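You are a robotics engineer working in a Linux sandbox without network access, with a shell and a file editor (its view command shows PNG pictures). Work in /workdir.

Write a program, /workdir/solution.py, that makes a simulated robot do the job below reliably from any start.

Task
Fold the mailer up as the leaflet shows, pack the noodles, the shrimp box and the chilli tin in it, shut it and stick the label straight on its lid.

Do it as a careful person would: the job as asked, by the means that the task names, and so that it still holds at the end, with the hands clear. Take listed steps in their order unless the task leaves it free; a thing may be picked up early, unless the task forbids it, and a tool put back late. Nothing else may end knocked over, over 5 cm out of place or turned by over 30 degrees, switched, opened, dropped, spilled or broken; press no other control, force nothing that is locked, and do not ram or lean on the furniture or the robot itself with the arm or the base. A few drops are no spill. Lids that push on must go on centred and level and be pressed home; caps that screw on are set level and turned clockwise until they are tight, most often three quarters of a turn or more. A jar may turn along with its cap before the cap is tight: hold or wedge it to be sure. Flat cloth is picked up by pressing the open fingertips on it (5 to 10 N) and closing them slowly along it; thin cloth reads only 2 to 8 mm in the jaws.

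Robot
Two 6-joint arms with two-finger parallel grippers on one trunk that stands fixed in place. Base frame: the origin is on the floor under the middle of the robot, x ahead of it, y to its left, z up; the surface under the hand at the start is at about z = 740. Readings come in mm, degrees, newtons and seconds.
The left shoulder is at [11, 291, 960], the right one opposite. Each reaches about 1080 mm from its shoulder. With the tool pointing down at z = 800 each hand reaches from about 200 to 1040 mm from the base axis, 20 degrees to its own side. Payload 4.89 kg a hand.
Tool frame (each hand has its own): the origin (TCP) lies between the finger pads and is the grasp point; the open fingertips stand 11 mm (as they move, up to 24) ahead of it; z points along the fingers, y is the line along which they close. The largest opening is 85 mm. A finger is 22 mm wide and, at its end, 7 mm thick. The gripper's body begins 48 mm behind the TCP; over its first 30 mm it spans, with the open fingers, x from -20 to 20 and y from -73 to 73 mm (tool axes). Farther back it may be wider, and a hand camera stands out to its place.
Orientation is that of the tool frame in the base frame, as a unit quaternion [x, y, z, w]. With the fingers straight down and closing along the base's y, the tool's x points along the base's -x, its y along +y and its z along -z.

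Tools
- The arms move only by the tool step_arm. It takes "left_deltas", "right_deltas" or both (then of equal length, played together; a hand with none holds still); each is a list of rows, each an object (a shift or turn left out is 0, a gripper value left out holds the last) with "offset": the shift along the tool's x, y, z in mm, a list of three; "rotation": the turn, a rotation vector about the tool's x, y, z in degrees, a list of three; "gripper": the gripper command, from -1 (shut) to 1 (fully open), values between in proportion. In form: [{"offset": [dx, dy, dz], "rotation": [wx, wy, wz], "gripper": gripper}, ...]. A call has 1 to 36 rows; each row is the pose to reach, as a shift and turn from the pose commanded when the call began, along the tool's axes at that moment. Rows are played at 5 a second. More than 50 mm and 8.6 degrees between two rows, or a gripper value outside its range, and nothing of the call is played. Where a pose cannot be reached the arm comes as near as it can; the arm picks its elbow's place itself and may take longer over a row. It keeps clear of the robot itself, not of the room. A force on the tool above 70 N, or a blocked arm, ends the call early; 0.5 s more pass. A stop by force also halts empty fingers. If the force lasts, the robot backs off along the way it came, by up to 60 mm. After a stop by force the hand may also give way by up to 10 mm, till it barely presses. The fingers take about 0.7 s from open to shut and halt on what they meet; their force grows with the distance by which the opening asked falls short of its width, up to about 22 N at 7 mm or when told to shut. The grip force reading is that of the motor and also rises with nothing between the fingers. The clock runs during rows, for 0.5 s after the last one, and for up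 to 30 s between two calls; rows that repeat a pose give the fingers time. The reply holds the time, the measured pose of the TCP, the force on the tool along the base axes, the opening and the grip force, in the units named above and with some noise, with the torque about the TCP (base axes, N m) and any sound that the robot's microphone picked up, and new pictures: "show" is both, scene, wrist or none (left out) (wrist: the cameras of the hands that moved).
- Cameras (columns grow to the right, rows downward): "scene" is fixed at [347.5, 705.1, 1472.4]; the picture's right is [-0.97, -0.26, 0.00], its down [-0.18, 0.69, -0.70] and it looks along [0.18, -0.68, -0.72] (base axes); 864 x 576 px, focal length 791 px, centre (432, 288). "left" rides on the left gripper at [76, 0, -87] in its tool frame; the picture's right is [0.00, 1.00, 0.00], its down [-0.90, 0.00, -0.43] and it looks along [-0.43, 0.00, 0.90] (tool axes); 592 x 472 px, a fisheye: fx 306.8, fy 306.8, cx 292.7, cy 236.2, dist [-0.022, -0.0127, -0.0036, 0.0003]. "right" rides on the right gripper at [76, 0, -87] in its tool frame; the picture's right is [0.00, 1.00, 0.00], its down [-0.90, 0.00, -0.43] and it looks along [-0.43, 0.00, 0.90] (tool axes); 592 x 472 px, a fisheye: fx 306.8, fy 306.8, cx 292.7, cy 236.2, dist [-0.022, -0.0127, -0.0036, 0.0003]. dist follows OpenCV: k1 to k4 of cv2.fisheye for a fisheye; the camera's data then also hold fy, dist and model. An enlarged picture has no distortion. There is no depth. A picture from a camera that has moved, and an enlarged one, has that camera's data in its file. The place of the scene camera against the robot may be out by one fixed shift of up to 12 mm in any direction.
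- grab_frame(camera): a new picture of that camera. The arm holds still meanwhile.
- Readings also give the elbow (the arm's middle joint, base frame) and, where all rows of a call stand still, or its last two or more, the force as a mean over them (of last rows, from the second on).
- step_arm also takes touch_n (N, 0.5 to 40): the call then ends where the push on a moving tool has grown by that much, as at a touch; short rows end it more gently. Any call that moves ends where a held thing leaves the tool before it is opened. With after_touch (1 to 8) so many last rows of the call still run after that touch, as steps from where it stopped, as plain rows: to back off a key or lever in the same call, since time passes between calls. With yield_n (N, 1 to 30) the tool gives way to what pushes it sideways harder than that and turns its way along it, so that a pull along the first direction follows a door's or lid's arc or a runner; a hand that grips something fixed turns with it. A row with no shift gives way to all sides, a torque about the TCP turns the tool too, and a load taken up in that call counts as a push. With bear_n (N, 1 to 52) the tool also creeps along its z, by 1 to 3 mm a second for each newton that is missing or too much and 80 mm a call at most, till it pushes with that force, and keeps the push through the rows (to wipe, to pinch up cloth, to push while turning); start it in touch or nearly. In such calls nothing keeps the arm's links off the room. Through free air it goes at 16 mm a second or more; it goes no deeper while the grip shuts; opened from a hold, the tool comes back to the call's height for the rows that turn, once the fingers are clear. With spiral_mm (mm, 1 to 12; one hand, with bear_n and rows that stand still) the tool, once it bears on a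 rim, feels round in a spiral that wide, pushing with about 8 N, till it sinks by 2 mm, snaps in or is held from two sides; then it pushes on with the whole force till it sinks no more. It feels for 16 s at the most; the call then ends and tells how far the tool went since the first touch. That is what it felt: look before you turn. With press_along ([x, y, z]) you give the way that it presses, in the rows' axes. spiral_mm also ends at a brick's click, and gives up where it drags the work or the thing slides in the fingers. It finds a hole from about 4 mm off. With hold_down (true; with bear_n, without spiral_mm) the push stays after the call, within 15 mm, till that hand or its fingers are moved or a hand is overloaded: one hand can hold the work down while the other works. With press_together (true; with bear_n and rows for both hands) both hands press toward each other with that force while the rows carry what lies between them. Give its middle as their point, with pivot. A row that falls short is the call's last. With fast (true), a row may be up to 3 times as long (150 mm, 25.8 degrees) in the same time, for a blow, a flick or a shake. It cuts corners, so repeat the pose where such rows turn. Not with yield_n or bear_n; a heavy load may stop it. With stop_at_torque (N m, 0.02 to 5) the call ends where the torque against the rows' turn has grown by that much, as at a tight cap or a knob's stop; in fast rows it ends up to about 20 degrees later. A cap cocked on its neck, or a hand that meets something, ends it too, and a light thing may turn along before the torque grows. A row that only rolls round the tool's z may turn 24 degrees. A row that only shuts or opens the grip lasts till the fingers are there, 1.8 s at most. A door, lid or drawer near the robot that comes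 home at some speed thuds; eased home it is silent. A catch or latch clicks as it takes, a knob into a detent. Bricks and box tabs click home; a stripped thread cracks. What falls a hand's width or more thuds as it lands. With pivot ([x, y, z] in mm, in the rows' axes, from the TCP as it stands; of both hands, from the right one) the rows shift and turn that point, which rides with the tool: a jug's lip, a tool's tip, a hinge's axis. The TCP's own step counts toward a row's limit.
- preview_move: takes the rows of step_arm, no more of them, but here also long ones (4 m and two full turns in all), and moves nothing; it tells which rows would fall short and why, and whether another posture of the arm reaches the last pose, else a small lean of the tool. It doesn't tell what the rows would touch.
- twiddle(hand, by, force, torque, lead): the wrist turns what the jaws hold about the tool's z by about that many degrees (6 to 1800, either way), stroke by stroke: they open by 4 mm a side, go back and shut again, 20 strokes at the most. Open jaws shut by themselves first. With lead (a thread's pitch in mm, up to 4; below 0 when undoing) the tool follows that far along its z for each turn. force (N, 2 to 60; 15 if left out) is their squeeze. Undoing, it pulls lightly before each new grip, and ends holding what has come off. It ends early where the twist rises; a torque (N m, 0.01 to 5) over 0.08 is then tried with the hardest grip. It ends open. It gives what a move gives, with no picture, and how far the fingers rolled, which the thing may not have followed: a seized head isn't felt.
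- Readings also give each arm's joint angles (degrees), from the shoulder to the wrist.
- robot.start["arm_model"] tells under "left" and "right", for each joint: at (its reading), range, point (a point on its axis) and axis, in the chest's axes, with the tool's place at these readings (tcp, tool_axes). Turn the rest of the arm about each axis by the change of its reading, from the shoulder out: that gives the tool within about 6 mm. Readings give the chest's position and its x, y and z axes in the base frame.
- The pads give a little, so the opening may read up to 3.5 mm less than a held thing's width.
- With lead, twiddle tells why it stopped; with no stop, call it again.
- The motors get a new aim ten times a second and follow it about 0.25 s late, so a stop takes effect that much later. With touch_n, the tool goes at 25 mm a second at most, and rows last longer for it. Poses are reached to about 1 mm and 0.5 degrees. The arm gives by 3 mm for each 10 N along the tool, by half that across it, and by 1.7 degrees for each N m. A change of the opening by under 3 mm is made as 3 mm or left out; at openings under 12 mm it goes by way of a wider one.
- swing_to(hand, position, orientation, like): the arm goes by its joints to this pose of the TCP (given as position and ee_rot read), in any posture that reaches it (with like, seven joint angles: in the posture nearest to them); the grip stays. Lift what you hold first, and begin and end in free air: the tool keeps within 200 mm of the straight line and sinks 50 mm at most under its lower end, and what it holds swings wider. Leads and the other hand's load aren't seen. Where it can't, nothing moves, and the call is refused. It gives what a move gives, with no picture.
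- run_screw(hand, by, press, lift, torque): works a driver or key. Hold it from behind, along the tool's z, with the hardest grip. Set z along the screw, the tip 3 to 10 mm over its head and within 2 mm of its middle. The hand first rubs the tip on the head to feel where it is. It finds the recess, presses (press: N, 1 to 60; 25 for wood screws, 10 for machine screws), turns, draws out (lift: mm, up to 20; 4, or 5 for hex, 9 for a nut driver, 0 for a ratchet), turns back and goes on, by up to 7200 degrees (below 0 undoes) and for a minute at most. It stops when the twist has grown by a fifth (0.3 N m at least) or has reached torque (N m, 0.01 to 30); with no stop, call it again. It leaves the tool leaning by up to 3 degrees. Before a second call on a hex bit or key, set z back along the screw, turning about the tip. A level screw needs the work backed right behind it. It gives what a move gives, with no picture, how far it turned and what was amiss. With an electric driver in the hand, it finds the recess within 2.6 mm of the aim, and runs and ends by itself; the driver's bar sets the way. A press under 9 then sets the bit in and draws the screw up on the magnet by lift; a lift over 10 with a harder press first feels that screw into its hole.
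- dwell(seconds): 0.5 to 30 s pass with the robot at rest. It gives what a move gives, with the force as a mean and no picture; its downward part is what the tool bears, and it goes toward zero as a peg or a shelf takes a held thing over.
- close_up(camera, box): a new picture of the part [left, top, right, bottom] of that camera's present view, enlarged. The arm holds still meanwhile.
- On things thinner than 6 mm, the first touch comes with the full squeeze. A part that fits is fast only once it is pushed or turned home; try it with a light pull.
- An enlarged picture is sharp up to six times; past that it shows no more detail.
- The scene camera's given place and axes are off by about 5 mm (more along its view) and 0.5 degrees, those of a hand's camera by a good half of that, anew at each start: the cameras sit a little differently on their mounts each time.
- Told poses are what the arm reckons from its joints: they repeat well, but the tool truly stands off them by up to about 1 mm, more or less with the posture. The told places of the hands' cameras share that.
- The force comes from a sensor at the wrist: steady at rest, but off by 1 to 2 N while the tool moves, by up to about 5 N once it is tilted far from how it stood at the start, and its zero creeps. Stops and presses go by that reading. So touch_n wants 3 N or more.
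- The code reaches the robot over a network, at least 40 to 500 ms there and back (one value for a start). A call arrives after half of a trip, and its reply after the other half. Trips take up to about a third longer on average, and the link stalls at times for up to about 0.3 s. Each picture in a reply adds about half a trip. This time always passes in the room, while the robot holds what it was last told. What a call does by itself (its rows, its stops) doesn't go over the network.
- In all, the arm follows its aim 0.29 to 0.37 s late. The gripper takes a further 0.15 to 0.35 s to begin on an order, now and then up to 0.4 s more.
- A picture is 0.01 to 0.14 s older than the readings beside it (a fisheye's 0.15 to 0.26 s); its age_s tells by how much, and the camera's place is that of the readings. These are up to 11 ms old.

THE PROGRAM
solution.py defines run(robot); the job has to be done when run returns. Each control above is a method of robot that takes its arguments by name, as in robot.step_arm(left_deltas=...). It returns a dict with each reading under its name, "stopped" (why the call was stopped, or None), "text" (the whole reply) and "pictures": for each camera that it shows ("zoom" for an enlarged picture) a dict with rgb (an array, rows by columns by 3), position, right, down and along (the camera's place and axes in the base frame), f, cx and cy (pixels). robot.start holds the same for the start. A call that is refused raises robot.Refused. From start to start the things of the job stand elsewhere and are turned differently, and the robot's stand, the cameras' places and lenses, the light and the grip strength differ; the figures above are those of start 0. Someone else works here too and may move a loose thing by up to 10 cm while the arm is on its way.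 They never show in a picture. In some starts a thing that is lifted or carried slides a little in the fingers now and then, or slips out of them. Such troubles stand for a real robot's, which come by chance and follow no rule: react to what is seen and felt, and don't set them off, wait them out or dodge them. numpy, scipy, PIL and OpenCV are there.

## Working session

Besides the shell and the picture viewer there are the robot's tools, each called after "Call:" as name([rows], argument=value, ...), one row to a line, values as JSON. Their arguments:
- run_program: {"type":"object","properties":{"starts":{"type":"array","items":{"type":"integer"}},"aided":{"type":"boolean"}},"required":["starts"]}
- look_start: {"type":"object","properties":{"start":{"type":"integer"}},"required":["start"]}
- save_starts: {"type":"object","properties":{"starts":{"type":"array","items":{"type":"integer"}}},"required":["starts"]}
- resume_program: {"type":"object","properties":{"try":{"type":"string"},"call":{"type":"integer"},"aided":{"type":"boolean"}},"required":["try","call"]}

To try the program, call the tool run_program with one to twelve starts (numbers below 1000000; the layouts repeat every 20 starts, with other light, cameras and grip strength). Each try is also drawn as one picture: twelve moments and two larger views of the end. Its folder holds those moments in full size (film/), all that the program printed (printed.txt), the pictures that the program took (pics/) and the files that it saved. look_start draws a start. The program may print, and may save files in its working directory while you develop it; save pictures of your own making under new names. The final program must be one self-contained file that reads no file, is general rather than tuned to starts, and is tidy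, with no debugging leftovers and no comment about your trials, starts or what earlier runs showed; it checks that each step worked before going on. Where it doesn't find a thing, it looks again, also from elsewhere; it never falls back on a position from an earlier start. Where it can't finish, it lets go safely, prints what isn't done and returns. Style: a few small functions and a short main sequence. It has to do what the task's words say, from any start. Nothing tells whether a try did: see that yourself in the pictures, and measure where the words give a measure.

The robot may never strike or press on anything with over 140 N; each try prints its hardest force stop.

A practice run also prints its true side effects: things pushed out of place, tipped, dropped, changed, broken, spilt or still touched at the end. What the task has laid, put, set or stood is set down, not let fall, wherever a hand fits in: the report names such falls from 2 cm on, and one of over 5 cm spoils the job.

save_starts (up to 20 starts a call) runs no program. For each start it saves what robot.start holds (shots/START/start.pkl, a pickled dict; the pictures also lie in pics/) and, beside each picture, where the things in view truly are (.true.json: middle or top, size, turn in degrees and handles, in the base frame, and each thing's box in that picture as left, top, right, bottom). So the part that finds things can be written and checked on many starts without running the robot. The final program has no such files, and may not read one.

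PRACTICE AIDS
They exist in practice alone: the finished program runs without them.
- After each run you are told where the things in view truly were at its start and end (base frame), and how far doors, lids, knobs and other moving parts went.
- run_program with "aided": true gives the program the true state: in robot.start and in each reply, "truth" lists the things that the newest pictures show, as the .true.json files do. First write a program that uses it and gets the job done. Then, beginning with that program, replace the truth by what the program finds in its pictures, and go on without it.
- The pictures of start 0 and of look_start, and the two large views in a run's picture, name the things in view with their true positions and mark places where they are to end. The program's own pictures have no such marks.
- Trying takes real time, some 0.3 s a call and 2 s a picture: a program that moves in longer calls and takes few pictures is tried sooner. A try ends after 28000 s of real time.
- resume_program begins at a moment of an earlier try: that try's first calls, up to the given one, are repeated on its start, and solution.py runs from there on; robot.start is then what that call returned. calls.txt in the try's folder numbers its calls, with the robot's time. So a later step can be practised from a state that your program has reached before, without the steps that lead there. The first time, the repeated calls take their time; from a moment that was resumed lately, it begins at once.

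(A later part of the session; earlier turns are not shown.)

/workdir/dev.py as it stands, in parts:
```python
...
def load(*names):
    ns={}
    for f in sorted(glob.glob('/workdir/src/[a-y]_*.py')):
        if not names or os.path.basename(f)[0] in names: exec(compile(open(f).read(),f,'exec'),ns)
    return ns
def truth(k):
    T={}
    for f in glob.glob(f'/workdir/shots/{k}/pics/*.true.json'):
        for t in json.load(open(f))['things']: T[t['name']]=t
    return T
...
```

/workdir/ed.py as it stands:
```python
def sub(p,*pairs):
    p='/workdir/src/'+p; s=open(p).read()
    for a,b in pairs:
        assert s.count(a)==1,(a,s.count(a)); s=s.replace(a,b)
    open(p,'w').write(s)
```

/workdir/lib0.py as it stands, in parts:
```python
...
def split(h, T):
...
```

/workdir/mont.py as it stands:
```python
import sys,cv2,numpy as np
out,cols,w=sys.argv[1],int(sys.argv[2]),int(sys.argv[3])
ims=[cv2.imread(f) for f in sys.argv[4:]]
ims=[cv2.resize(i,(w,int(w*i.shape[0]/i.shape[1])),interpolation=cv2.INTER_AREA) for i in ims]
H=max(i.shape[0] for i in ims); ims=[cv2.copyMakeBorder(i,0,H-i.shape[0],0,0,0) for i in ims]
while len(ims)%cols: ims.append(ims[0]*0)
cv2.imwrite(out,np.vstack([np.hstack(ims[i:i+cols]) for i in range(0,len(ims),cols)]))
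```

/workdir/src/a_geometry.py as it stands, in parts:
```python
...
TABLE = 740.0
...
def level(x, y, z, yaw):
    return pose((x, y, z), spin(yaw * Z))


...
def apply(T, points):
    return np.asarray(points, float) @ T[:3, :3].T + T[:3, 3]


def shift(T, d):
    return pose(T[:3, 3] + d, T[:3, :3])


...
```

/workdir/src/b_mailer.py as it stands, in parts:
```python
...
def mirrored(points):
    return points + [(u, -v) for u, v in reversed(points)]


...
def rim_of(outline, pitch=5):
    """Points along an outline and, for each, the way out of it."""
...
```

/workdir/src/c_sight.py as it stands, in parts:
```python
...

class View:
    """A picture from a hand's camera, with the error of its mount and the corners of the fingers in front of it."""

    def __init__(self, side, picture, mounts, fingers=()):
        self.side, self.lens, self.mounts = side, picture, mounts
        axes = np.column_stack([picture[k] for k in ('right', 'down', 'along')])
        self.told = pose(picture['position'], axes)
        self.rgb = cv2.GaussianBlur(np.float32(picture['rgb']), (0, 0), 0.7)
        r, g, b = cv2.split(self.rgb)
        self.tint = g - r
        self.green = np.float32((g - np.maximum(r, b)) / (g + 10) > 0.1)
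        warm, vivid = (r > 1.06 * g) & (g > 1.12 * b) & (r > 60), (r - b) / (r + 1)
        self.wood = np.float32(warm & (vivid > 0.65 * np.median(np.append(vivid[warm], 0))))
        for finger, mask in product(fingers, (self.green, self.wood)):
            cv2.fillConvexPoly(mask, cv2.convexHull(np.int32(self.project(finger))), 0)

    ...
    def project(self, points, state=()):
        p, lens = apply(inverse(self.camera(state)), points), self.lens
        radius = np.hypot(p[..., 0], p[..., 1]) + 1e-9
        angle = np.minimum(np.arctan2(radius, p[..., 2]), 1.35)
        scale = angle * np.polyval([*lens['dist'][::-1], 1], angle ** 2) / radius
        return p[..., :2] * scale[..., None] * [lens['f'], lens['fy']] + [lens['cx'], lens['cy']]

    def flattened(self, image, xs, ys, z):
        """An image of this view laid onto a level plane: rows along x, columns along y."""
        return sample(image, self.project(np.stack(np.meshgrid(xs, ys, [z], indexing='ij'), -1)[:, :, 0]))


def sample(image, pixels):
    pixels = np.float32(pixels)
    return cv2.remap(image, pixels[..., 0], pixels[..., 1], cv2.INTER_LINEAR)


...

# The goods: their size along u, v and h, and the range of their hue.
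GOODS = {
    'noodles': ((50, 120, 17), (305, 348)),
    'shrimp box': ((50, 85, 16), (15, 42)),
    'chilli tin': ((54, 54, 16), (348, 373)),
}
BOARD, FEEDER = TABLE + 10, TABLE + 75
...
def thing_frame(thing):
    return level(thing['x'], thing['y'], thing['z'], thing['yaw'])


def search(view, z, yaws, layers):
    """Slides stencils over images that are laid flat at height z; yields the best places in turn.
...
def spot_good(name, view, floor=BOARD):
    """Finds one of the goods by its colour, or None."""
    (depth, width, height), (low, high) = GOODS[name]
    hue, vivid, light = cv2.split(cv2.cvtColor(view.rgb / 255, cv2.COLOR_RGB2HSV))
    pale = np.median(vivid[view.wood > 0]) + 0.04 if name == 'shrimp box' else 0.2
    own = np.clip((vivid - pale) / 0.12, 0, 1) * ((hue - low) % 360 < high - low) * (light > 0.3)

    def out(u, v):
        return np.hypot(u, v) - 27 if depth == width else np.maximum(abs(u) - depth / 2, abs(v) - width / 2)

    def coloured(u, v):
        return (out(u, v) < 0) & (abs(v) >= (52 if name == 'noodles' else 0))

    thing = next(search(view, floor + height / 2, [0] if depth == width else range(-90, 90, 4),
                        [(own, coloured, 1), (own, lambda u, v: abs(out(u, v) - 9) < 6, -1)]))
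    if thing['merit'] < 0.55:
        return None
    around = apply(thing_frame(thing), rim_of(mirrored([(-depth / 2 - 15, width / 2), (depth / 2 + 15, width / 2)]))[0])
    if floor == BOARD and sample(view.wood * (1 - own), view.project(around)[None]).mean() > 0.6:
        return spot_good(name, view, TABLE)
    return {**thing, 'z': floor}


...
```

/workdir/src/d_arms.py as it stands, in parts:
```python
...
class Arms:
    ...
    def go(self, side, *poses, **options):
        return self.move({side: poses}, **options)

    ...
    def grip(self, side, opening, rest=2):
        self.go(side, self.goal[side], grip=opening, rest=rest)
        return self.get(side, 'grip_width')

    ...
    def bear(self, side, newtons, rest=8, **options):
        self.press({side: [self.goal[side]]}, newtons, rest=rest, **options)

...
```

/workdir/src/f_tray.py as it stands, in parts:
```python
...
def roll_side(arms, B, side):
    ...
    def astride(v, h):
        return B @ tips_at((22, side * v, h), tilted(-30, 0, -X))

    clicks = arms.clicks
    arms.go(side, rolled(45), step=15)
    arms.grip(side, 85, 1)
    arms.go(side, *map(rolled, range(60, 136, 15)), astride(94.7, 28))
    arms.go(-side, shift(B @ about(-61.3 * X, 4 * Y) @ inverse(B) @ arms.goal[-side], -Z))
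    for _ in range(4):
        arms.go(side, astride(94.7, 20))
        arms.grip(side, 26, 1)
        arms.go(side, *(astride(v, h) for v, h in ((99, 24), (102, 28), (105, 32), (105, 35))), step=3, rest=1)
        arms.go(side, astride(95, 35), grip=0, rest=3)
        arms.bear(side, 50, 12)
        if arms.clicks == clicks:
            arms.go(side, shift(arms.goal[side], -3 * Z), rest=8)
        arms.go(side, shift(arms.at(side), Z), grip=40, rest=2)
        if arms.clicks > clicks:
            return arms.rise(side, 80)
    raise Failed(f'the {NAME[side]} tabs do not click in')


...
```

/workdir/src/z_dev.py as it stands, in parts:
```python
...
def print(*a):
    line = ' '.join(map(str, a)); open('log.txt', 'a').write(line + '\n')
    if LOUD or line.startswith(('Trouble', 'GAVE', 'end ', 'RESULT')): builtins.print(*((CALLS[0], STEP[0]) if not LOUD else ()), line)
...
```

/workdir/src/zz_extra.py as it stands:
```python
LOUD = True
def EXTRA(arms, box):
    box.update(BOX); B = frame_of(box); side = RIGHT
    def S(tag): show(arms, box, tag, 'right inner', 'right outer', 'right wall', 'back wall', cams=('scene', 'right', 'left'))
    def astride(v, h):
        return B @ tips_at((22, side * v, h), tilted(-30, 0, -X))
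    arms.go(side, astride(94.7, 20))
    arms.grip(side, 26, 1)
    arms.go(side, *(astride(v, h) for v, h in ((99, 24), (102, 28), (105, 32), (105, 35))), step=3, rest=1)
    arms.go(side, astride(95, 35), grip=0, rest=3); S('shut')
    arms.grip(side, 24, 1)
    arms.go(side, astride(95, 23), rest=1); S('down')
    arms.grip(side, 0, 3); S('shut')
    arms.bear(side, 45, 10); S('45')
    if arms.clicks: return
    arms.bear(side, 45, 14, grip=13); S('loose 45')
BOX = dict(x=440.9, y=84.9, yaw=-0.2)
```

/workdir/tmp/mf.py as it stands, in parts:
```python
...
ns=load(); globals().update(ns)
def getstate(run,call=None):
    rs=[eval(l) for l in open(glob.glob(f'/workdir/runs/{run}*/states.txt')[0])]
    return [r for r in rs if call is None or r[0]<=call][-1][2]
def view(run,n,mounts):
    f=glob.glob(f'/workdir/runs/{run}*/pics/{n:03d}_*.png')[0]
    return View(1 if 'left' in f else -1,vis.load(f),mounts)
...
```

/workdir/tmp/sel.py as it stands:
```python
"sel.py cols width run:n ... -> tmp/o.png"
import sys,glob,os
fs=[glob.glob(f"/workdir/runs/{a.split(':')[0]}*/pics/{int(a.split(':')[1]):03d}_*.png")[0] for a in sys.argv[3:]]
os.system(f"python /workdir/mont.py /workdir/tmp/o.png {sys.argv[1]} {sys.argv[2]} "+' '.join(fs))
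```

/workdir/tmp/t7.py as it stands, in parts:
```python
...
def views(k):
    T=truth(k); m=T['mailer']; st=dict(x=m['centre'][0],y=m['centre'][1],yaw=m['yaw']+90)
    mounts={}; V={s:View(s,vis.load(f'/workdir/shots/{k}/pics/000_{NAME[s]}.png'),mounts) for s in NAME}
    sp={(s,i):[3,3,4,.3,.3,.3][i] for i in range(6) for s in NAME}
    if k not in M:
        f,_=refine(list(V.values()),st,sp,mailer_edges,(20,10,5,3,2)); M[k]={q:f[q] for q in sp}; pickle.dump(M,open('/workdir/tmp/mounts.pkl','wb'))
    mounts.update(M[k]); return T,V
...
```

```bash
cd /workdir && rm src/zz_extra.py && python - <<'E'
from ed import sub
sub('f_tray.py',("""    for _ in range(4):
        arms.go(side, astride(94.7, 20))""","""    for newtons in (45, 52, 52, 52):
        arms.go(side, astride(94.7, 20))"""),
("""        arms.bear(side, 50, 12)
        if arms.clicks == clicks:
            arms.go(side, shift(arms.goal[side], -3 * Z), rest=8)
""","""        arms.grip(side, 24, 1)
        arms.go(side, astride(95, 23), rest=1)
        arms.grip(side, 0, 3)
        arms.bear(side, newtons, 10)
        if arms.clicks == clicks:
            arms.bear(side, newtons, 14, grip=13)
"""))
E
cat dev.py; cat tmp/t7.py; ls shots | tr '\n' ' '; ls runs | tail -22 | tr '\n' ' '; grep -n "spot" runs/063_start0/log.txt runs/063_start6/log.txt runs/063_start17/log.txt runs/059*/log.txt
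```

```text
import json,glob,numpy as np,cv2,vis,os
np.set_printoptions(precision=1,suppress=True,linewidth=220)
def load(*names):
    ns={}
    for f in sorted(glob.glob('/workdir/src/[a-y]_*.py')):
        if not names or os.path.basename(f)[0] in names: exec(compile(open(f).read(),f,'exec'),ns)
    return ns
def truth(k):
    T={}
    for f in glob.glob(f'/workdir/shots/{k}/pics/*.true.json'):
        for t in json.load(open(f))['things']: T[t['name']]=t
    return T
def draw(ns,view,state,scale=2):
    im=cv2.resize(view.lens['rgb'],None,fx=scale,fy=scale,interpolation=cv2.INTER_CUBIC)[:,:,::-1].copy()
    for n in ns['RIMS']:
        q=(view.project(ns['apply'](ns['panel_pose'](n,state),ns['RIMS'][n][0]),state)+.5)*scale-.5
        cv2.polylines(im,[np.int32(q*8)],True,(255,0,255),1,cv2.LINE_AA,3)
    return im
import sys; sys.path.insert(0,'/workdir')
from dev import *
import time,pickle
ns=load(); globals().update(ns)
try: M=pickle.load(open('/workdir/tmp/mounts.pkl','rb'))
except Exception: M={}
def views(k):
    T=truth(k); m=T['mailer']; st=dict(x=m['centre'][0],y=m['centre'][1],yaw=m['yaw']+90)
    mounts={}; V={s:View(s,vis.load(f'/workdir/shots/{k}/pics/000_{NAME[s]}.png'),mounts) for s in NAME}
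    sp={(s,i):[3,3,4,.3,.3,.3][i] for i in range(6) for s in NAME}
    if k not in M:
        f,_=refine(list(V.values()),st,sp,mailer_edges,(20,10,5,3,2)); M[k]={q:f[q] for q in sp}; pickle.dump(M,open('/workdir/tmp/mounts.pkl','wb'))
    mounts.update(M[k]); return T,V
if __name__=='__main__':
  ims=[]
  for k in range(20):
    T,V=views(k); out=[k]
    for n in THINGS:
        v=V[1 if n=='label' else -1]; t=T[n]
        th=dict(x=t['centre'][0],y=t['centre'][1],z=FEEDER if n=='label' else BOARD,yaw=t['yaw']+90)
        fit,miss=refine([v],th,{'x':8,'y':8,'yaw':6},partial(thing_edges,n),(7,4,2.5))
        xs=th['x']+np.arange(-120,121,3); ys=th['y']+np.arange(-120,121,3)
        own,other=(v.flattened(m,xs,ys,th['z']+THINGS[n][0][2]) for m in colour_maps(n,v))
        a,b=stencil(n,th['yaw'],3)
        out+=[n[:3],f"{np.vdot(own,a):.2f}-{np.vdot(other,b):.2f}",f"{np.sum(miss<1.2)/len(thing_rim(n)[0]):.2f}",np.array([fit[q]-th[q] for q in ('x','y','yaw')])]
        xs=th['x']+np.arange(-80,81,1); ys=th['y']+np.arange(-80,81,1)
        ims.append(v.flattened(v.lens['rgb'],xs,ys,th['z']+THINGS[n][0][2])[::-1,::-1,::-1])
    print(*out)
  cv2.imwrite('/workdir/tmp/g.png',np.vstack([np.hstack(ims[i:i+12]+[ims[0]*0]*(12-len(ims[i:i+12]))) for i in range(0,80,12)]))
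0 1 10 11 12 13 14 15 16 17 18 19 2 3 4 5 6 7 8 9 052_start3 052_start8 053_start3 054_start8 055_start8 056_start3 056_start8 057_start3 058_start3 059_start3 060_start3 061_start3 062_start3 063_start0 063_start17 063_start6 063_start8 064_start8 065_start8 066_start8 067_start8 068_start8 runs/063_start0/log.txt:2:  spot 6 label [519.3 290.4 815.   33.7 102.8] [0.3 1.4 0.7]
runs/063_start0/log.txt:3:  spot 6 noodles [ 572.  -370.   750.     6.     0.8] [ 4. -5. -1.]
runs/063_start0/log.txt:4:  spot 6 shrimp box [ 482. -370.  750.    2.    1.] [ 2. -2.  0.]
runs/063_start0/log.txt:5:  spot 6 chilli tin [ 392.  -385.   750.     0.     0.9] [-1. -4. -5.]
runs/063_start0/log.txt:40:  spot 175 noodles None None
runs/063_start0/log.txt:41:  spot 177 noodles [ 575.  -364.   750.     6.     0.7] [ 7.  1. -1.]
runs/063_start6/log.txt:2:  spot 6 label [587.9 401.7 815.  -18.4  99.8] [0.9 1.7 0.6]
runs/063_start6/log.txt:3:  spot 6 noodles None None
runs/063_start6/log.txt:4:  spot 8 noodles None None
runs/063_start6/log.txt:5:  spot 10 noodles [ 647.  -325.   750.    10.     0.6] [ 4. -1.  0.]
runs/063_start6/log.txt:6:  spot 10 shrimp box [ 554.  -331.   750.     6.     0.9] [-1.  0.  1.]
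runs/063_start6/log.txt:7:  spot 10 chilli tin [ 467. -349.  750.    0.    1.] [-2.  0. -8.]
runs/063_start6/log.txt:43:  spot 174 noodles None None
runs/063_start6/log.txt:44:  spot 176 noodles None None
runs/063_start6/log.txt:45:  spot 178 noodles [ 647.  -325.   750.    10.     0.6] [ 4. -1.  0.]
runs/063_start6/log.txt:51:  spot 206 noodles None None
runs/063_start6/log.txt:52:  spot 208 noodles None None
runs/063_start6/log.txt:53:  spot 210 noodles None None
runs/063_start6/log.txt:54:  spot 212 noodles None None
runs/063_start6/log.txt:55:  spot 214 noodles None None
runs/063_start6/log.txt:61:  spot 231 noodles None None
runs/063_start6/log.txt:62:  spot 233 noodles None None
runs/063_start6/log.txt:63:  spot 235 noodles None None
runs/063_start6/log.txt:64:  spot 237 noodles None None
runs/063_start6/log.txt:65:  spot 239 noodles None None
runs/063_start17/log.txt:2:  spot 6 label [457.  400.2 815.   -0.2 106.4] [-1.   0.2  0.8]
runs/063_start17/log.txt:3:  spot 6 noodles [ 386.  -331.   750.    -2.     0.8] [ 4. -4.  0.]
runs/063_start17/log.txt:4:  spot 6 shrimp box [ 473. -340.  750.   -6.    1.] [ 4. -1.  1.]
runs/063_start17/log.txt:5:  spot 6 chilli tin [ 563.  -343.   750.     0.     0.9] [ 5. -2.  4.]
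runs/063_start17/log.txt:39:  spot 167 noodles None None
runs/063_start17/log.txt:40:  spot 169 noodles [ 386.  -328.   750.    -2.     0.7] [ 4. -1.  0.]
runs/063_start17/log.txt:42:  spot 179 shrimp box [ 470.  -343.   750.    -6.     0.7] [ 1. -4.  1.]
runs/063_start17/log.txt:44:  spot 189 chilli tin [ 560.  -337.   750.     0.     0.9] [2. 4. 4.]grep: runs/059*/log.txt: No such file or directory
```

```bash
cd /workdir && python tmp/sel.py 4 480 063_start0:212 063_start0:214 063_start0:229 063_start6:208 063_start6:211 063_start6:222 063_start6:232 063_start17:246; tail -25 runs/063_start0/log.txt; tail -22 runs/063_start6/log.txt
```

```text
== fold_side [ -1.  440.   -2.3] call 69 t 167.9
  see 71 [435.5  -4.2   2.5] err [ 0.5 -0.2  0.5] mf 0.000/1 0.2s
  see 76 [441.1  -1.8   0.1] err [ 1.1 -0.8  0.1] mf 0.000/1 0.3s
     102 heard: click, click
  see 109 [441.6  -2.9  -0.2] err [ 0.6 -0.9 -0.2] mf 0.002/1 0.5s BW=88/? FW=92/?
== fold_side [  1.  440.  -96.5] call 109 t 258.5
  see 111 [441.5  -3.   -0.2] err [ 0.5 -1.  -0.2] mf 0.003/1 0.2s
  see 116 [439.1 -97.4  -0.3] err [ 0.1 -1.4 -0.3] mf 0.002/1 0.2s
    stop 138 stopped in row 3 (left hand): the held thing left the tool; the commanded pose is now the measured o
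     148 heard: click, click
  see 155 [442.1 -92.5   0.2] err [ 1.1 -0.5  0.2] mf 0.000/1 0.4s BW=90/? FW=91/?
== place_tray [450.  -27.3] call 155 t 356.8
  see 157 [442.2 -93.1   0.5] err [ 1.2 -1.1  0.5] mf 0.000/1 0.2s
  see 165 [449.6 -26.8  -0. ] err [ 0.6  0.2 -0. ] mf 0.000/1 0.4s BW=89/? FW=91/?
== pack ['noodles' '3'] call 165 t 373.1
  see 168 [449.3 -27.2  -0. ] err [ 0.3 -0.2 -0. ] mf 0.000/1 0.2s
  see 172 [449.9 -27.4  -0.1] err [ 0.9 -0.4 -0.1] mf 0.000/1 0.2s
  spot 175 noodles None None
  spot 177 noodles [ 575.  -364.   750.     6.     0.7] [ 7.  1. -1.]
    stop 181 stopped in row 6 (right hand): the held thing left the tool; the commanded pose is now the measured 
Trouble: the noodles slipped from the fingers.
    stop 183 stopped in row 2 (left hand): the held thing left the tool; the commanded pose is now the measured o
    misfit 191 [0.07100000232458115, 0.07100000232458115, 0.07199999690055847, 0.07199999690055847, 0.13500000536441803, 0.13500000536441803, 0.16300000250339508, 0.16300000250339508, 0.12399999797344208, 0.12399999797344208] {'x': 450, 'y': -27, 'yaw': 0, 'FW': 90, 'LFE': 54, 'RFE': 50, 'tip': 0, 'BW': 90, 'LBE': 67, 'RBE': 66, 'ROW': 88, 'RWT': 97, 'RIW': 88, 'LOW': 87, 'LWT': 143, 'LIW': 88}
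GAVE UP the mailer is not seen in the shape that it should have ['inspect:1220', 'inspect:613', 'fit_mailer:1237', 'fit_mailer:335']
end call 191 t 421.4
  see 196 [521.9  36.2  -0.3] err [-0.1  0.2 -0.3] mf 0.009/1 1.3s FW=90/? BW=88/? LFE=86/? LBE=84/? LOW=88/89.6 LWT=160/92.4 LIW=20/87.0 RFE=85/? RBE=84/? ROW=87/89.6 RWT=164/90.1 RIW=16/89.3
  see 199 [522.8  36.1  -0.3] err [ 0.8  0.1 -0.3] mf 0.007/1 0.2s
  see 203 [522.5  36.5  -0.3] err [-0.5  0.5 -0.3] mf 0.006/1 0.2s
  spot 206 noodles None None
  spot 208 noodles None None
  spot 210 noodles None None
  spot 212 noodles None None
  spot 214 noodles None None
Trouble: the noodles is not found.
    stop 216 stopped in row 2 (left hand): the held thing left the tool; the commanded pose is now the measured o
  see 221 [523.1  36.5  -0.4] err [ 0.1 -0.5 -0.4] mf 0.008/1 1.1s FW=90/? BW=88/? LFE=85/? LBE=85/? LOW=88/89.6 LWT=163/92.4 LIW=17/87.0 RFE=85/? RBE=84/? ROW=86/89.6 RWT=165/90.1 RIW=15/89.3
  see 224 [523.4  36.2  -0.3] err [ 0.4 -0.8 -0.3] mf 0.008/1 0.3s
  see 228 [523.   36.6  -0.4] err [ 0.  -0.4 -0.4] mf 0.007/1 0.3s
  spot 231 noodles None None
  spot 233 noodles None None
  spot 235 noodles None None
  spot 237 noodles None None
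  spot 239 noodles None None
Trouble: the noodles is not found.
    stop 241 stopped in row 2 (left hand): the held thing left the tool; the commanded pose is now the measured o
GAVE UP the noodles is not found ['pack:941', 'pick:916', 'find:633']
end call 243 t 478.8
```

View /workdir/tmp/o.png

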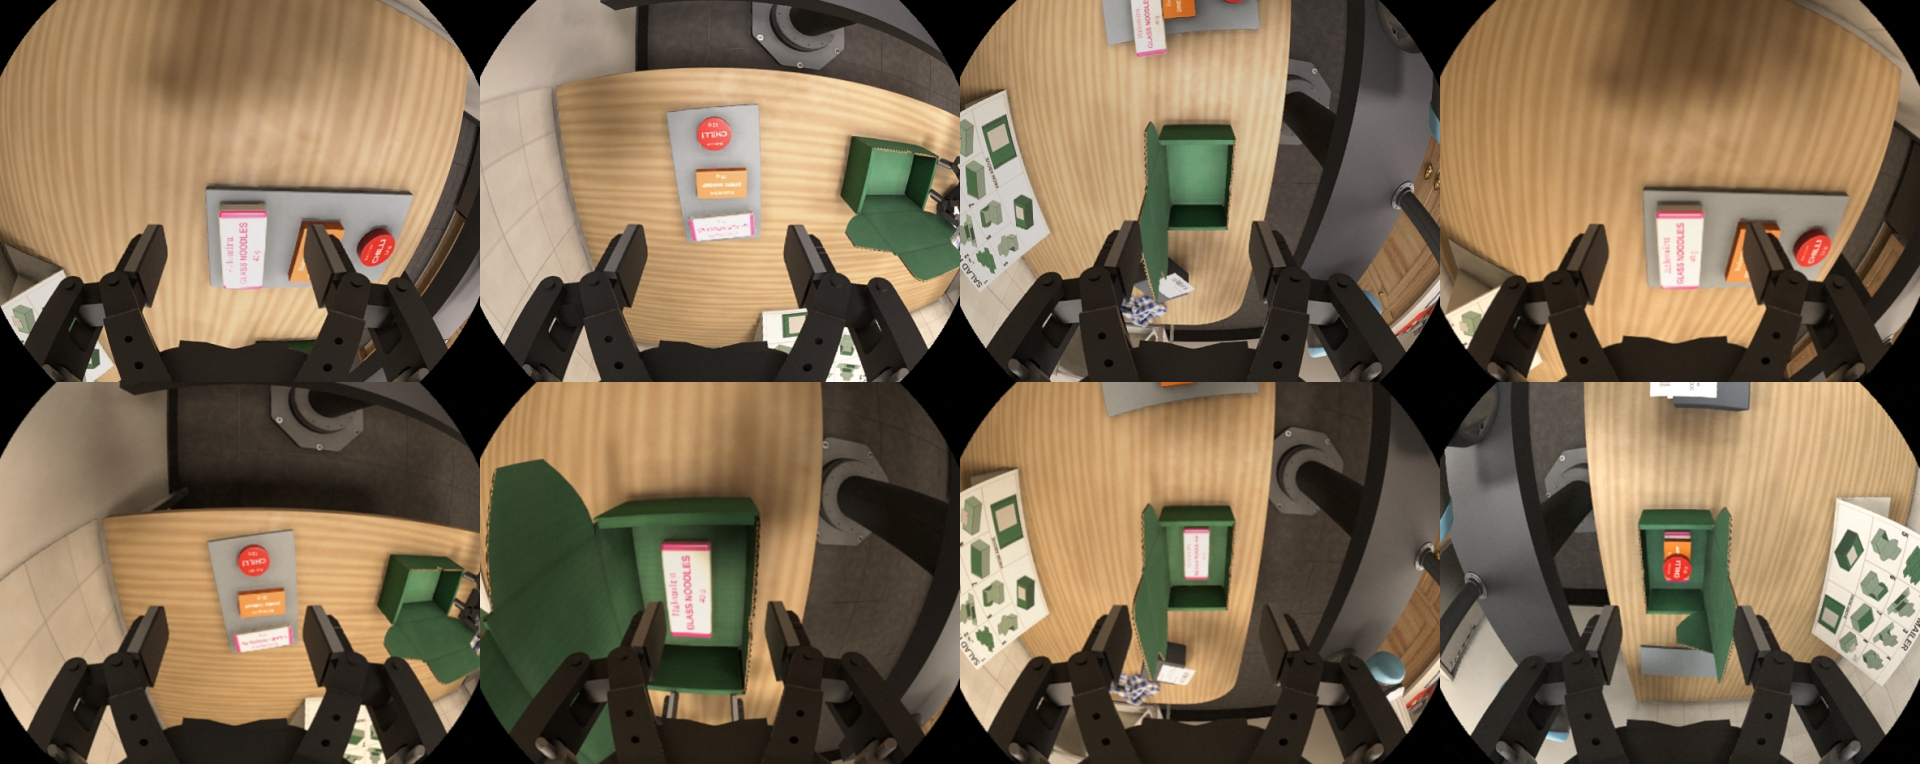

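```bash
cd /workdir && ls runs/063_start6/pics | sed -n '1,12p;330,345p'; cat runs/063_start6/pics/208_right.json; echo; cat vis.py | head -30; cat tmp/t8.py; cat tmp/mf.py; python - <<'E'
import json,glob
print(glob.glob('/workdir/runs/063_start6/pics/*true*')[:3])
E
```

```text
000_left.json
000_left.png
000_right.json
000_right.png
000_scene.json
000_scene.png
002_left.json
002_left.png
003_right.json
003_right.png
006_left.json
006_left.png
{"position": [679.4, -508.2, 982.7], "right": [-0.9839, -0.1783, -0.0054], "down": [-0.1628, 0.8856, 0.435], "along": [-0.0728, 0.429, -0.9004], "f": 306.8, "cx": 292.7, "cy": 236.2, "fy": 306.8, "dist": [-0.022, -0.0127, -0.0036, 0.0003], "model": "fisheye", "age_s": 0.237}
import numpy as np, cv2, json
def load(path):
    p=json.load(open(path.replace('.png','.json')))
    p={k:(np.array(v) if isinstance(v,list) else v) for k,v in p.items()}
    p['rgb']=cv2.imread(path)[:,:,::-1].copy()
    return p
def project(p,X):
    X=np.asarray(X,float); d=X-p['position']
    x,y,z=d@p['right'],d@p['down'],d@p['along']
    if p.get('model')=='fisheye':
        r=np.hypot(x,y)+1e-9; th=np.arctan2(r,z); k=p['dist']
        td=th*(1+k[0]*th**2+k[1]*th**4+k[2]*th**6+k[3]*th**8)
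        return np.stack([p['cx']+p['f']*td*x/r,p['cy']+p['fy']*td*y/r],-1)
    z=np.where(z>1,z,1e-3)
    return np.stack([p['cx']+p['f']*x/z,p['cy']+p['f']*y/z],-1)
def ortho(p,c,yaw,us,vs,z,res):
    u=np.arange(us[1],us[0],-res); v=np.arange(vs[1],vs[0],-res)
    U,V=np.meshgrid(u,v,indexing='ij'); a=np.radians(yaw)
    X=np.stack([c[0]+U*np.cos(a)-V*np.sin(a),c[1]+U*np.sin(a)+V*np.cos(a),np.full(U.shape,z)],-1)
    m=project(p,X).astype(np.float32)
    return cv2.remap(p['rgb'],m[...,0],m[...,1],cv2.INTER_CUBIC)
def grid(im,us,vs,res,step=20):
    im=im.copy()
    for u in range(int(np.ceil(us[0]/step))*step,int(us[1]),step):
        y=int(round((us[1]-u)/res)); ov=im.copy(); cv2.line(ov,(0,y),(im.shape[1],y),(255,255,255),1); im=cv2.addWeighted(ov,.25,im,.75,0); cv2.putText(im,str(u),(0,y),0,.4,(0,0,255),1)
    for v in range(int(np.ceil(vs[0]/step))*step,int(vs[1]),step):
        x=int(round((vs[1]-v)/res)); ov=im.copy(); cv2.line(ov,(x,0),(x,im.shape[0]),(255,255,255),1); im=cv2.addWeighted(ov,.25,im,.75,0); cv2.putText(im,str(v),(x,12),0,.4,(0,0,255),1)
    return im
from t7 import *
for k in range(20):
    T,V=views(k); out=[k]; t0=time.time()
    for n in [*GOODS,'label']:
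        r=spot_label(V[1]) if n=='label' else spot_good(n,V[-1])
        out+=[n[:3],r and np.array([r['x']-T[n]['centre'][0],r['y']-T[n]['centre'][1],r['z']-T[n]['foot_top_z'][0],(r['yaw']-T[n]['yaw'])%180-90 if n!='chilli tin' else 0,r['merit'],100*r.get('bloom',0)])]
    try: out+=['edge',table_edge(list(V.values()))]
    except Failed: pass
    print(*out,f'{time.time()-t0:.1f}s')
"mf.py run pic state-expr : overlay of the misfit"
import sys; sys.path.insert(0,'/workdir')
from dev import *
ns=load(); globals().update(ns)
def getstate(run,call=None):
    rs=[eval(l) for l in open(glob.glob(f'/workdir/runs/{run}*/states.txt')[0])]
    return [r for r in rs if call is None or r[0]<=call][-1][2]
def view(run,n,mounts):
    f=glob.glob(f'/workdir/runs/{run}*/pics/{n:03d}_*.png')[0]
    return View(1 if 'left' in f else -1,vis.load(f),mounts)
def overlay(v,st):
    im=draw(ns,v,st,1); c=silhouette(v,st); near=np.ones((5,5))
    im[cv2.erode(c,near)*v.wood>0]=(0,0,255); im[(1-cv2.dilate(c,near))*v.green>0]=(255,0,0); return im
if __name__=='__main__':
    run=sys.argv[1]; ims=[]
    for n in eval(sys.argv[2]):
        S=getstate(run,eval(sys.argv[4]) if len(sys.argv)>4 else None); v=view(run,n,S['mounts']); st={**S['box'],**eval(sys.argv[3])}
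        ims+=[v.lens['rgb'][:,:,::-1],overlay(v,st)]; print(misfit([v],st))
    cv2.imwrite('/workdir/tmp/o.png',np.vstack([np.hstack(ims[i:i+2]) for i in range(0,len(ims),2)]))
[]
```

```bash
cd /workdir && cat > tmp/t9.py <<'E'
import sys; sys.path.insert(0,'/workdir'); sys.path.insert(0,'/workdir/tmp')
from mf import *
cases=[('063_start0',212,0),('063_start0',214,0),('063_start6',208,6),('063_start6',211,6),('063_start6',3,6),('063_start17',3,17)]
ims=[]
for run,n,k in cases:
    S=getstate(run); v=view(run,n,S['mounts']); t=truth(k)['noodles']
    xs=t['centre'][0]+np.arange(-50,50,.5); ys=t['centre'][1]+np.arange(-80,80,.5)
    a=v.flattened(v.rgb,xs,ys,767)
    hue,vivid,light=cv2.split(cv2.cvtColor(a/255,cv2.COLOR_RGB2HSV))
    own=np.clip((vivid-.2)/.12,0,1)*((hue-305)%360<43)*(light>.3)
    r,g,b=cv2.split(a); p=np.clip(((r+b)/2-g)/(g+10)/.2,0,1)
    ims.append(np.hstack([a[:,:,::-1],np.dstack([own*255]*3),np.dstack([p*255]*3),np.dstack([np.clip((np.log(a.min(2)+10)-4)*160,0,255)]*3)]))
    print(t['size'] if 'size' in t else t)
cv2.imwrite('/workdir/tmp/o.png',np.vstack(ims))
E
python tmp/t9.py
```

```text
[120.0, 50.0, 17.0]
[120.0, 50.0, 17.0]
[120.0, 50.0, 17.0]
[120.0, 50.0, 17.0]
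[120.0, 50.0, 17.0]
[120.0, 50.0, 17.0][ WARN:0@0.491] global loadsave.cpp:1063 imwrite_ Unsupported depth image for selected encoder is fallbacked to CV_8U.
```

View /workdir/tmp/o.png

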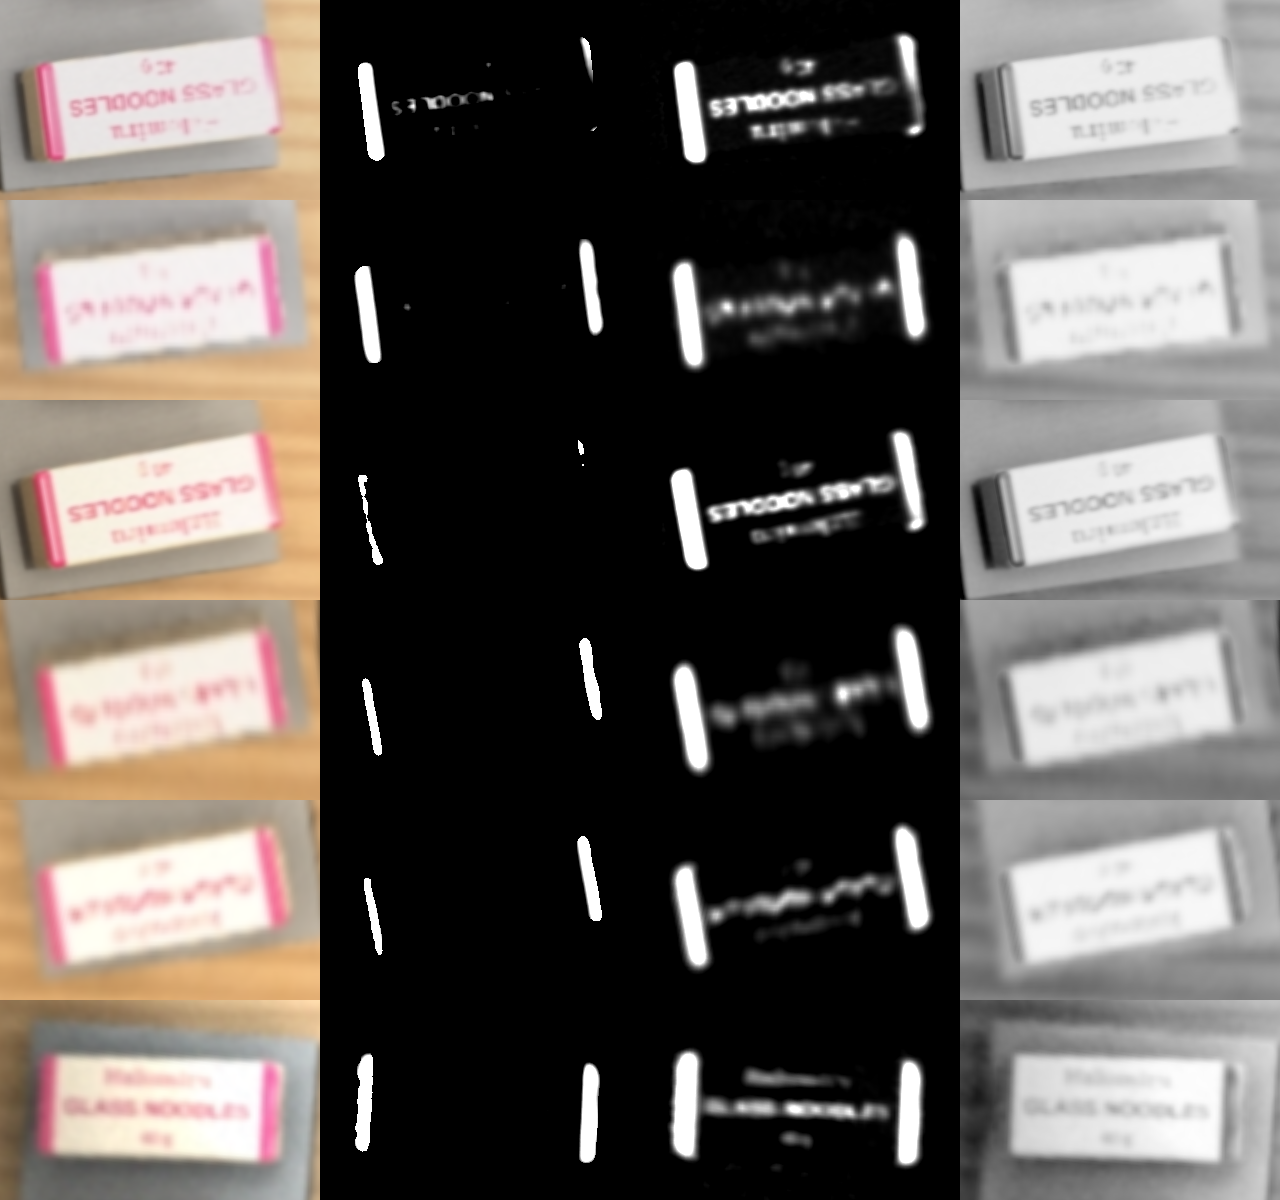

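```bash
cd /workdir && cat > tmp/t10.py <<'E'
from t7 import *
for k in range(20):
    T,V=views(k); v=V[-1]; wood=np.median(v.rgb[v.wood>0],0); out=[k,wood]
    for bal in (0,1):
      rgb=v.rgb*([215,175,125]/wood if bal else 1)
      hsv=cv2.cvtColor(np.float32(rgb/255),cv2.COLOR_RGB2HSV)
      for n,spots in (('noodles',[(u,s*56) for u in range(-18,19,3) for s in (-1,1)]),('shrimp box',[(u,w) for u in (-21,21) for w in range(-36,37,4)]),('chilli tin',[(22*np.cos(a),22*np.sin(a)) for a in np.arange(0,6.3,.2)])):
        t=T[n]; P=apply(level(*t['centre'][:2],766.5,t['yaw']+90),[(*s,0) for s in spots]); c=sample(hsv,v.project(P)[None])[0]
        out+=[f"{np.median((c[:,0]+180)%360-180):4.0f}/{np.median(c[:,1]):.2f}"]
      out+=['|']
    print(*out)
E
cd tmp && python t10.py
```

```text
0 [190.4 153.4 111.6]  -22/0.47   28/0.31    0/0.00 |  -21/0.47   33/0.31    0/0.00 |
1 [178.4 142.   96.3]  -18/0.51   28/0.15    5/0.65 |  -23/0.49   26/0.09    4/0.62 |
2 [190.2 153.4 103.4]  -18/0.48   27/0.61    4/0.71 |  -23/0.48   26/0.58    3/0.69 |
3 [183.8 147.3 102.8]  -20/0.60   30/0.33    6/0.46 |  -22/0.59   24/0.31    5/0.44 |
4 [183.8 153.4 106.9]  -24/0.34    0/0.00    0/0.00 |  -26/0.35    0/0.00    0/0.00 |
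5 [189.  159.6 116.3]  -23/0.34   13/0.27    0/0.00 |  -18/0.37   12/0.28    0/0.00 |
6 [192.1 148.4 100.8]  -15/0.60   27/0.55    5/0.74 |  -20/0.58   28/0.51    4/0.71 |
7 [185.  157.9 119. ]  -32/0.45   30/0.54    2/0.65 |  -24/0.48   28/0.59    3/0.68 |
8 [178.7 143.  100.8]  -20/0.57   27/0.51    4/0.68 |  -22/0.57   28/0.50    3/0.67 |
9 [199.9 163.5 109.3]  -17/0.45   32/0.59    5/0.77 |  -23/0.45   31/0.57    4/0.76 |
10 [164.8 140.5 104.4]  -25/0.54   26/0.50    3/0.71 |  -20/0.56   25/0.54    4/0.73 |
11 [164.2 131.4  89.2]  -19/0.63   27/0.64    4/0.73 |  -23/0.62   26/0.61    3/0.71 |
12 [170.  141.7  99.7]  -19/0.58   27/0.67    3/0.68 |  -19/0.59   26/0.67    3/0.68 |
13 [186.9 158.8 116.9]  -16/0.45   30/0.64    4/0.77 |  -12/0.48   28/0.67    4/0.79 |
14 [168.9 135.8  94.3]  -18/0.57   29/0.34    0/0.00 |  -20/0.57   26/0.32    0/0.00 |
15 [181.1 146.7 103.4]  -16/0.49   25/0.75    4/0.77 |  -18/0.48   25/0.75    4/0.76 |
16 [209.3 170.  117.9]  -21/0.52   29/0.69    4/0.73 |  -23/0.52   29/0.68    4/0.72 |
17 [178.6 150.5 111.7]    0/0.00   13/0.24    1/0.21 |    0/0.00   12/0.26    6/0.26 |
18 [202.4 162.4 116.8]  -18/0.58   25/0.70    4/0.73 |  -18/0.57   26/0.70    5/0.73 |
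19 [207.3 180.4 142.5]  -38/0.38   38/0.04   -2/0.35 |  -22/0.42   35/0.18    6/0.44 |
```

```bash
cd /workdir && python - <<'E'
from ed import sub
sub('c_sight.py',
("""        self.wood = np.float32(warm & (vivid > 0.65 * np.median(np.append(vivid[warm], 0))))
""","""        self.wood = wide_areas(warm & (vivid > 0.65 * np.median(np.append(vivid[warm], 0))))
        self.balanced = self.rgb * np.float32(WOOD / np.median([WOOD, *self.rgb[self.wood > 0][::20]], 0))
"""),
("""class View:""","""WOOD = np.array([215, 175, 125])


def wide_areas(mask):
    \"\"\"A mask without its thin and small parts.\"\"\"
    _, blobs, stats, _ = cv2.connectedComponentsWithStats(cv2.morphologyEx(np.uint8(mask), cv2.MORPH_OPEN, np.ones((5, 5))))
    return np.float32((blobs > 0) & (stats[blobs, cv2.CC_STAT_AREA] > 3000))


class View:"""),
("""# The goods: their size along u, v and h, and the range of their hue.
GOODS = {
    'noodles': ((50, 120, 17), (305, 348)),
    'shrimp box': ((50, 85, 16), (15, 42)),
    'chilli tin': ((54, 54, 16), (348, 373)),
}""","""# The goods: their size along u, v and h, the range of their hue and its least saturation.
GOODS = {
    'noodles': ((50, 120, 17), (300, 358), 0.1),
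    'shrimp box': ((50, 85, 16), (15, 42), 0.46),
    'chilli tin': ((54, 54, 16), (350, 375), 0.2),
}"""),
("""    (depth, width, height), (low, high) = GOODS[name]
    hue, vivid, light = cv2.split(cv2.cvtColor(view.rgb / 255, cv2.COLOR_RGB2HSV))
    pale = np.median(vivid[view.wood > 0]) + 0.04 if name == 'shrimp box' else 0.2
    own = np.clip((vivid - pale) / 0.12, 0, 1) * ((hue - low) % 360 < high - low) * (light > 0.3)
""","""    (depth, width, height), (low, high), pale = GOODS[name]
    hue, vivid, light = cv2.split(cv2.cvtColor(view.balanced / 255, cv2.COLOR_RGB2HSV))
    own = np.clip((vivid - pale) / 0.12, 0, 1) * ((hue - low) % 360 < high - low) * (light > 0.25)
    striped = name == 'noodles'
"""),
("(abs(v) >= (52 if name == 'noodles' else 0))","(abs(v) >= 53 * striped)"),
("""    thing = next(search(view, floor + height / 2, [0] if depth == width else range(-90, 90, 4),
                        [(own, coloured, 1), (own, lambda u, v: abs(out(u, v) - 9) < 6, -1)]))
    if thing['merit'] < 0.55:
        return None
    around = apply(thing_frame(thing), rim_of(mirrored([(-depth / 2 - 15, width / 2), (depth / 2 + 15, width / 2)]))[0])
    if floor == BOARD and sample(view.wood * (1 - own), view.project(around)[None]).mean() > 0.6:
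        return spot_good(name, view, TABLE)
    return {**thing, 'z': floor}
""","""    yaws = [0] if depth == width else range(-90, 90, 4)
    thing = next(search(view, floor + height * (1 if striped else 0.6), yaws,
                        [(own, coloured, 1), (own, lambda u, v: abs(out(u, v) - 9) < 6, -1)]))
    return thing | {'z': floor} if thing['merit'] > MERIT else None
"""))
E
cat > tmp/t11.py <<'E'
import sys; sys.path.insert(0,'/workdir'); sys.path.insert(0,'/workdir/tmp')
from mf import *
import t7
ns['MERIT']=t7.ns['MERIT']=0
def rep(tag,v,T,sg=spot_good,floor=750):
    out=[tag]
    for n in GOODS:
        r=sg(n,v,floor); t=T[n]
        out+=[n[:3],f"{r['merit']:.2f}",f"[{r['x']-t['centre'][0]:4.0f} {r['y']-t['centre'][1]:4.0f} {(r['yaw']-t['yaw'])%180-90 if n!='chilli tin' else 0:3.0f}]"]
    print(*out)
for k in range(20):
    T,V=t7.views(k); rep(f'{k:2d}',V[-1],T,t7.spot_good)
for run,k,ns_ in (('063_start0',0,(3,7,212,214,229)),('063_start6',6,(3,208,211,213,222,232,250,252,254,256,258)),('063_start17',17,(3,))):
    S=getstate(run)
    for n in ns_:
        try: v=view(run,n,S['mounts'])
        except IndexError: continue
        if v.side<0 and 'dist' in v.lens: rep(f'{run}:{n}',v,truth(k))
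S=getstate('063_start6')
for n in (222,232): print(spot_good('noodles',view('063_start6',n,S['mounts']),743))
E
cd tmp && python t11.py
```

```text
 0 noo 0.89 [   1    1  -1] shr 0.17 [ 197 -206  -4] chi 0.27 [   8   -1   0]
 1 noo 0.97 [  -3   -3   0] shr 0.05 [  91 -236 -27] chi 0.98 [  -5   -3   0]
 2 noo 0.96 [   0   -2  -1] shr 0.63 [  -3   -5   0] chi 0.87 [  -1   -3   0]
 3 noo 0.93 [  -3    0  -1] shr 0.16 [  65 -247  -4] chi 0.77 [  -7   -1   0]
 4 noo 0.76 [   4    1  -2] shr 0.09 [  16   -1 -17] chi 0.04 [ 176  -87   0]
 5 noo 0.89 [  -4    0   1] shr 0.35 [   6    0 -10] chi 0.07 [ 172  -65   0]
 6 noo 0.95 [  -2   -1   0] shr 0.40 [  -1   -3   1] chi 0.99 [  -2    0   0]
 7 noo 0.93 [   1   -1  -1] shr 0.72 [   2   -2   0] chi 1.00 [   4   -1   0]
 8 noo 0.95 [   1   -2   1] shr 0.37 [  -2  -17  -2] chi 0.99 [  -1   -1   0]
 9 noo 0.97 [  -4   -3   1] shr 0.75 [  -3   -3  -2] chi 0.95 [  -2   -2   0]
10 noo 0.98 [   0   -1  -1] shr 0.42 [   3  -16   0] chi 0.98 [   0    0   0]
11 noo 0.95 [  -1   -1   1] shr 0.57 [   3   -4  -6] chi 0.99 [   0    0   0]
12 noo 0.96 [   3    0   1] shr 0.90 [   2   -1   2] chi 1.00 [   2   -1   0]
13 noo 0.51 [  -1   -2   1] shr 0.78 [   4   -2   2] chi 0.95 [   4   -1   0]
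14 noo 0.96 [   2    0  -1] shr 0.03 [   0   -2   0] chi 0.44 [  13    2   0]
15 noo 0.97 [  -1   -2  -2] shr 0.94 [   0   -3  -1] chi 0.98 [  -3   -1   0]
16 noo 0.97 [  -1   -2   0] shr 0.79 [   0   -1   1] chi 0.98 [  -2   -3   0]Traceback (most recent call last):
  File "/workdir/tmp/t11.py", line 12, in <module>
    T,V=t7.views(k); rep(f'{k:2d}',V[-1],T,t7.spot_good)
                     ~~~^^^^^^^^^^^^^^^^^^^^^^^^^^^^^^^^
  File "/workdir/tmp/t11.py", line 9, in rep
    out+=[n[:3],f"{r['merit']:.2f}",f"[{r['x']-t['centre'][0]:4.0f} {r['y']-t['centre'][1]:4.0f} {(r['yaw']-t['yaw'])%180-90 if n!='chilli tin' else 0:3.0f}]"]
                   ~^^^^^^^^^
TypeError: 'NoneType' object is not subscriptable
```

```bash
cd /workdir && sed -i "s/(300, 358), 0.1/(300, 363), 0.1/" src/c_sight.py && sed -i "s/t7.ns\['MERIT'\]=0/t7.ns['MERIT']=-1/" tmp/t11.py && cd tmp && python t11.py | sed -n '1,2p;5,6p;14,60p'
```

```text
 0 noo 0.90 [   4    1  -1] shr 0.17 [ 197 -206  -4] chi 0.27 [   8   -1   0]
 1 noo 0.97 [  -3   -3   0] shr 0.05 [  91 -236 -27] chi 0.98 [  -5   -3   0]
 4 noo 0.77 [   4    1  -2] shr 0.09 [  16   -1 -17] chi 0.04 [ 176  -87   0]
 5 noo 0.89 [  -4    0   1] shr 0.35 [   6    0 -10] chi 0.07 [ 172  -65   0]
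13 noo 0.57 [  -1   -2   1] shr 0.78 [   4   -2   2] chi 0.95 [   4   -1   0]
14 noo 0.97 [   2    0  -1] shr 0.03 [   0   -2   0] chi 0.44 [  13    2   0]
15 noo 0.98 [  -1   -2  -2] shr 0.94 [   0   -3  -1] chi 0.98 [  -3   -1   0]
16 noo 0.98 [  -1   -2   0] shr 0.79 [   0   -1   1] chi 0.98 [  -2   -3   0]
17 noo 0.00 [ 145  -28 -88] shr 0.28 [  13   -1 -19] chi 0.45 [  -4   -5   0]
18 noo 0.98 [  -3   -1   0] shr 0.92 [  -1   -3   1] chi 0.97 [  -4   -2   0]
19 noo 0.98 [   1   -2   0] shr 0.16 [ 114 -243 -19] chi 0.87 [  -1   -4   0]
063_start0:3 noo 0.95 [   1   -2  -1] shr 0.95 [   2   -2   0] chi 0.92 [  -1   -1   0]
063_start0:7 noo 0.48 [   1   -2  -1] shr 0.31 [ 506   91  84] chi 0.02 [ 170   65   0]
063_start0:212 noo 0.64 [  -2    1   3] shr 0.51 [-244  316   4] chi 0.79 [  -4    2   0]
063_start0:214 noo 0.89 [   1   -2  -1] shr 0.39 [  -1   -2   4] chi 0.99 [   2   -1   0]
063_start0:229 noo 0.46 [ -47  154  -5] shr 0.41 [ -16   19 -88] chi 0.09 [ -10   14   0]
063_start6:3 noo 0.92 [  -2   -1   0] shr 0.86 [  -1    0   1] chi 0.94 [  -2    0   0]
063_start6:208 noo 0.87 [   1   -1   0] shr 0.36 [-241  273 -23] chi 0.79 [  -2    0   0]
063_start6:211 noo 0.92 [  -2   -1   0] shr 0.75 [  -1    0   1] chi 0.95 [   1    0   0]
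063_start6:213 noo 0.96 [   1    2   0] shr 0.95 [  -1    0   1] chi 0.96 [   1    0   0]
063_start6:222 noo 0.64 [-122  356 -12] shr 0.02 [ -40  636 -79] chi 0.05 [  52  321   0]
063_start6:232 noo 0.85 [-119  356 -12] shr 0.14 [ 425  105  81] chi 0.07 [  55  321   0]
063_start6:250 noo 0.25 [-113  461  -8] shr 0.20 [ 125 -261  85] chi 0.96 [  -2    0   0]
063_start6:252 noo 0.78 [-122  359 -12] shr 0.65 [  -4    0   5] chi 0.88 [   1    0   0]
063_start17:3 noo 0.97 [   4   -1   0] shr 0.97 [   4   -1   1] chi 0.91 [   5   -2   0]
{'x': np.int64(521), 'y': np.int64(35), 'z': 743, 'yaw': -2, 'merit': np.float32(0.823792)}
{'x': np.int64(524), 'y': np.int64(38), 'z': 743, 'yaw': -2, 'merit': np.float32(0.8993746)}
```

```bash
cd /workdir && grep -n "right" runs/063_start17/calls.txt | grep -n grab | tail -12; python - <<'E'
import glob,json,os
for run in ('063_start17','059_start3'):
    for f in sorted(glob.glob(f'/workdir/runs/{run}/pics/*right.json')):
        p=json.load(open(f))['position']
        if p[2]<1075: print(run,os.path.basename(f),p)
E
```

```text
063_start17 012_right.json [415.4, -166.9, 968.8]
063_start17 024_right.json [396.1, -187.7, 839.7]
063_start17 028_right.json [394.3, -191.7, 839.6]
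063_start17 203_right.json [378.8, -517.6, 982.5]
063_start17 214_right.json [411.4, -87.9, 985.0]
063_start17 216_right.json [452.7, -525.9, 981.1]
063_start17 225_right.json [411.7, -86.9, 984.1]
063_start17 227_right.json [562.6, -529.3, 980.7]
063_start17 236_right.json [411.9, -87.5, 982.3]
059_start3 239_right.json [688.1, -506.4, 976.9]
059_start3 250_right.json [479.5, -164.7, 984.2]
059_start3 251_right.json [479.0, -164.7, 984.6]
059_start3 255_right.json [577.8, -501.8, 975.1]
059_start3 264_right.json [478.9, -163.9, 983.6]
059_start3 265_right.json [479.0, -163.7, 983.6]
059_start3 270_right.json [502.9, -508.6, 973.6]
059_start3 278_right.json [478.5, -164.6, 981.9]
```

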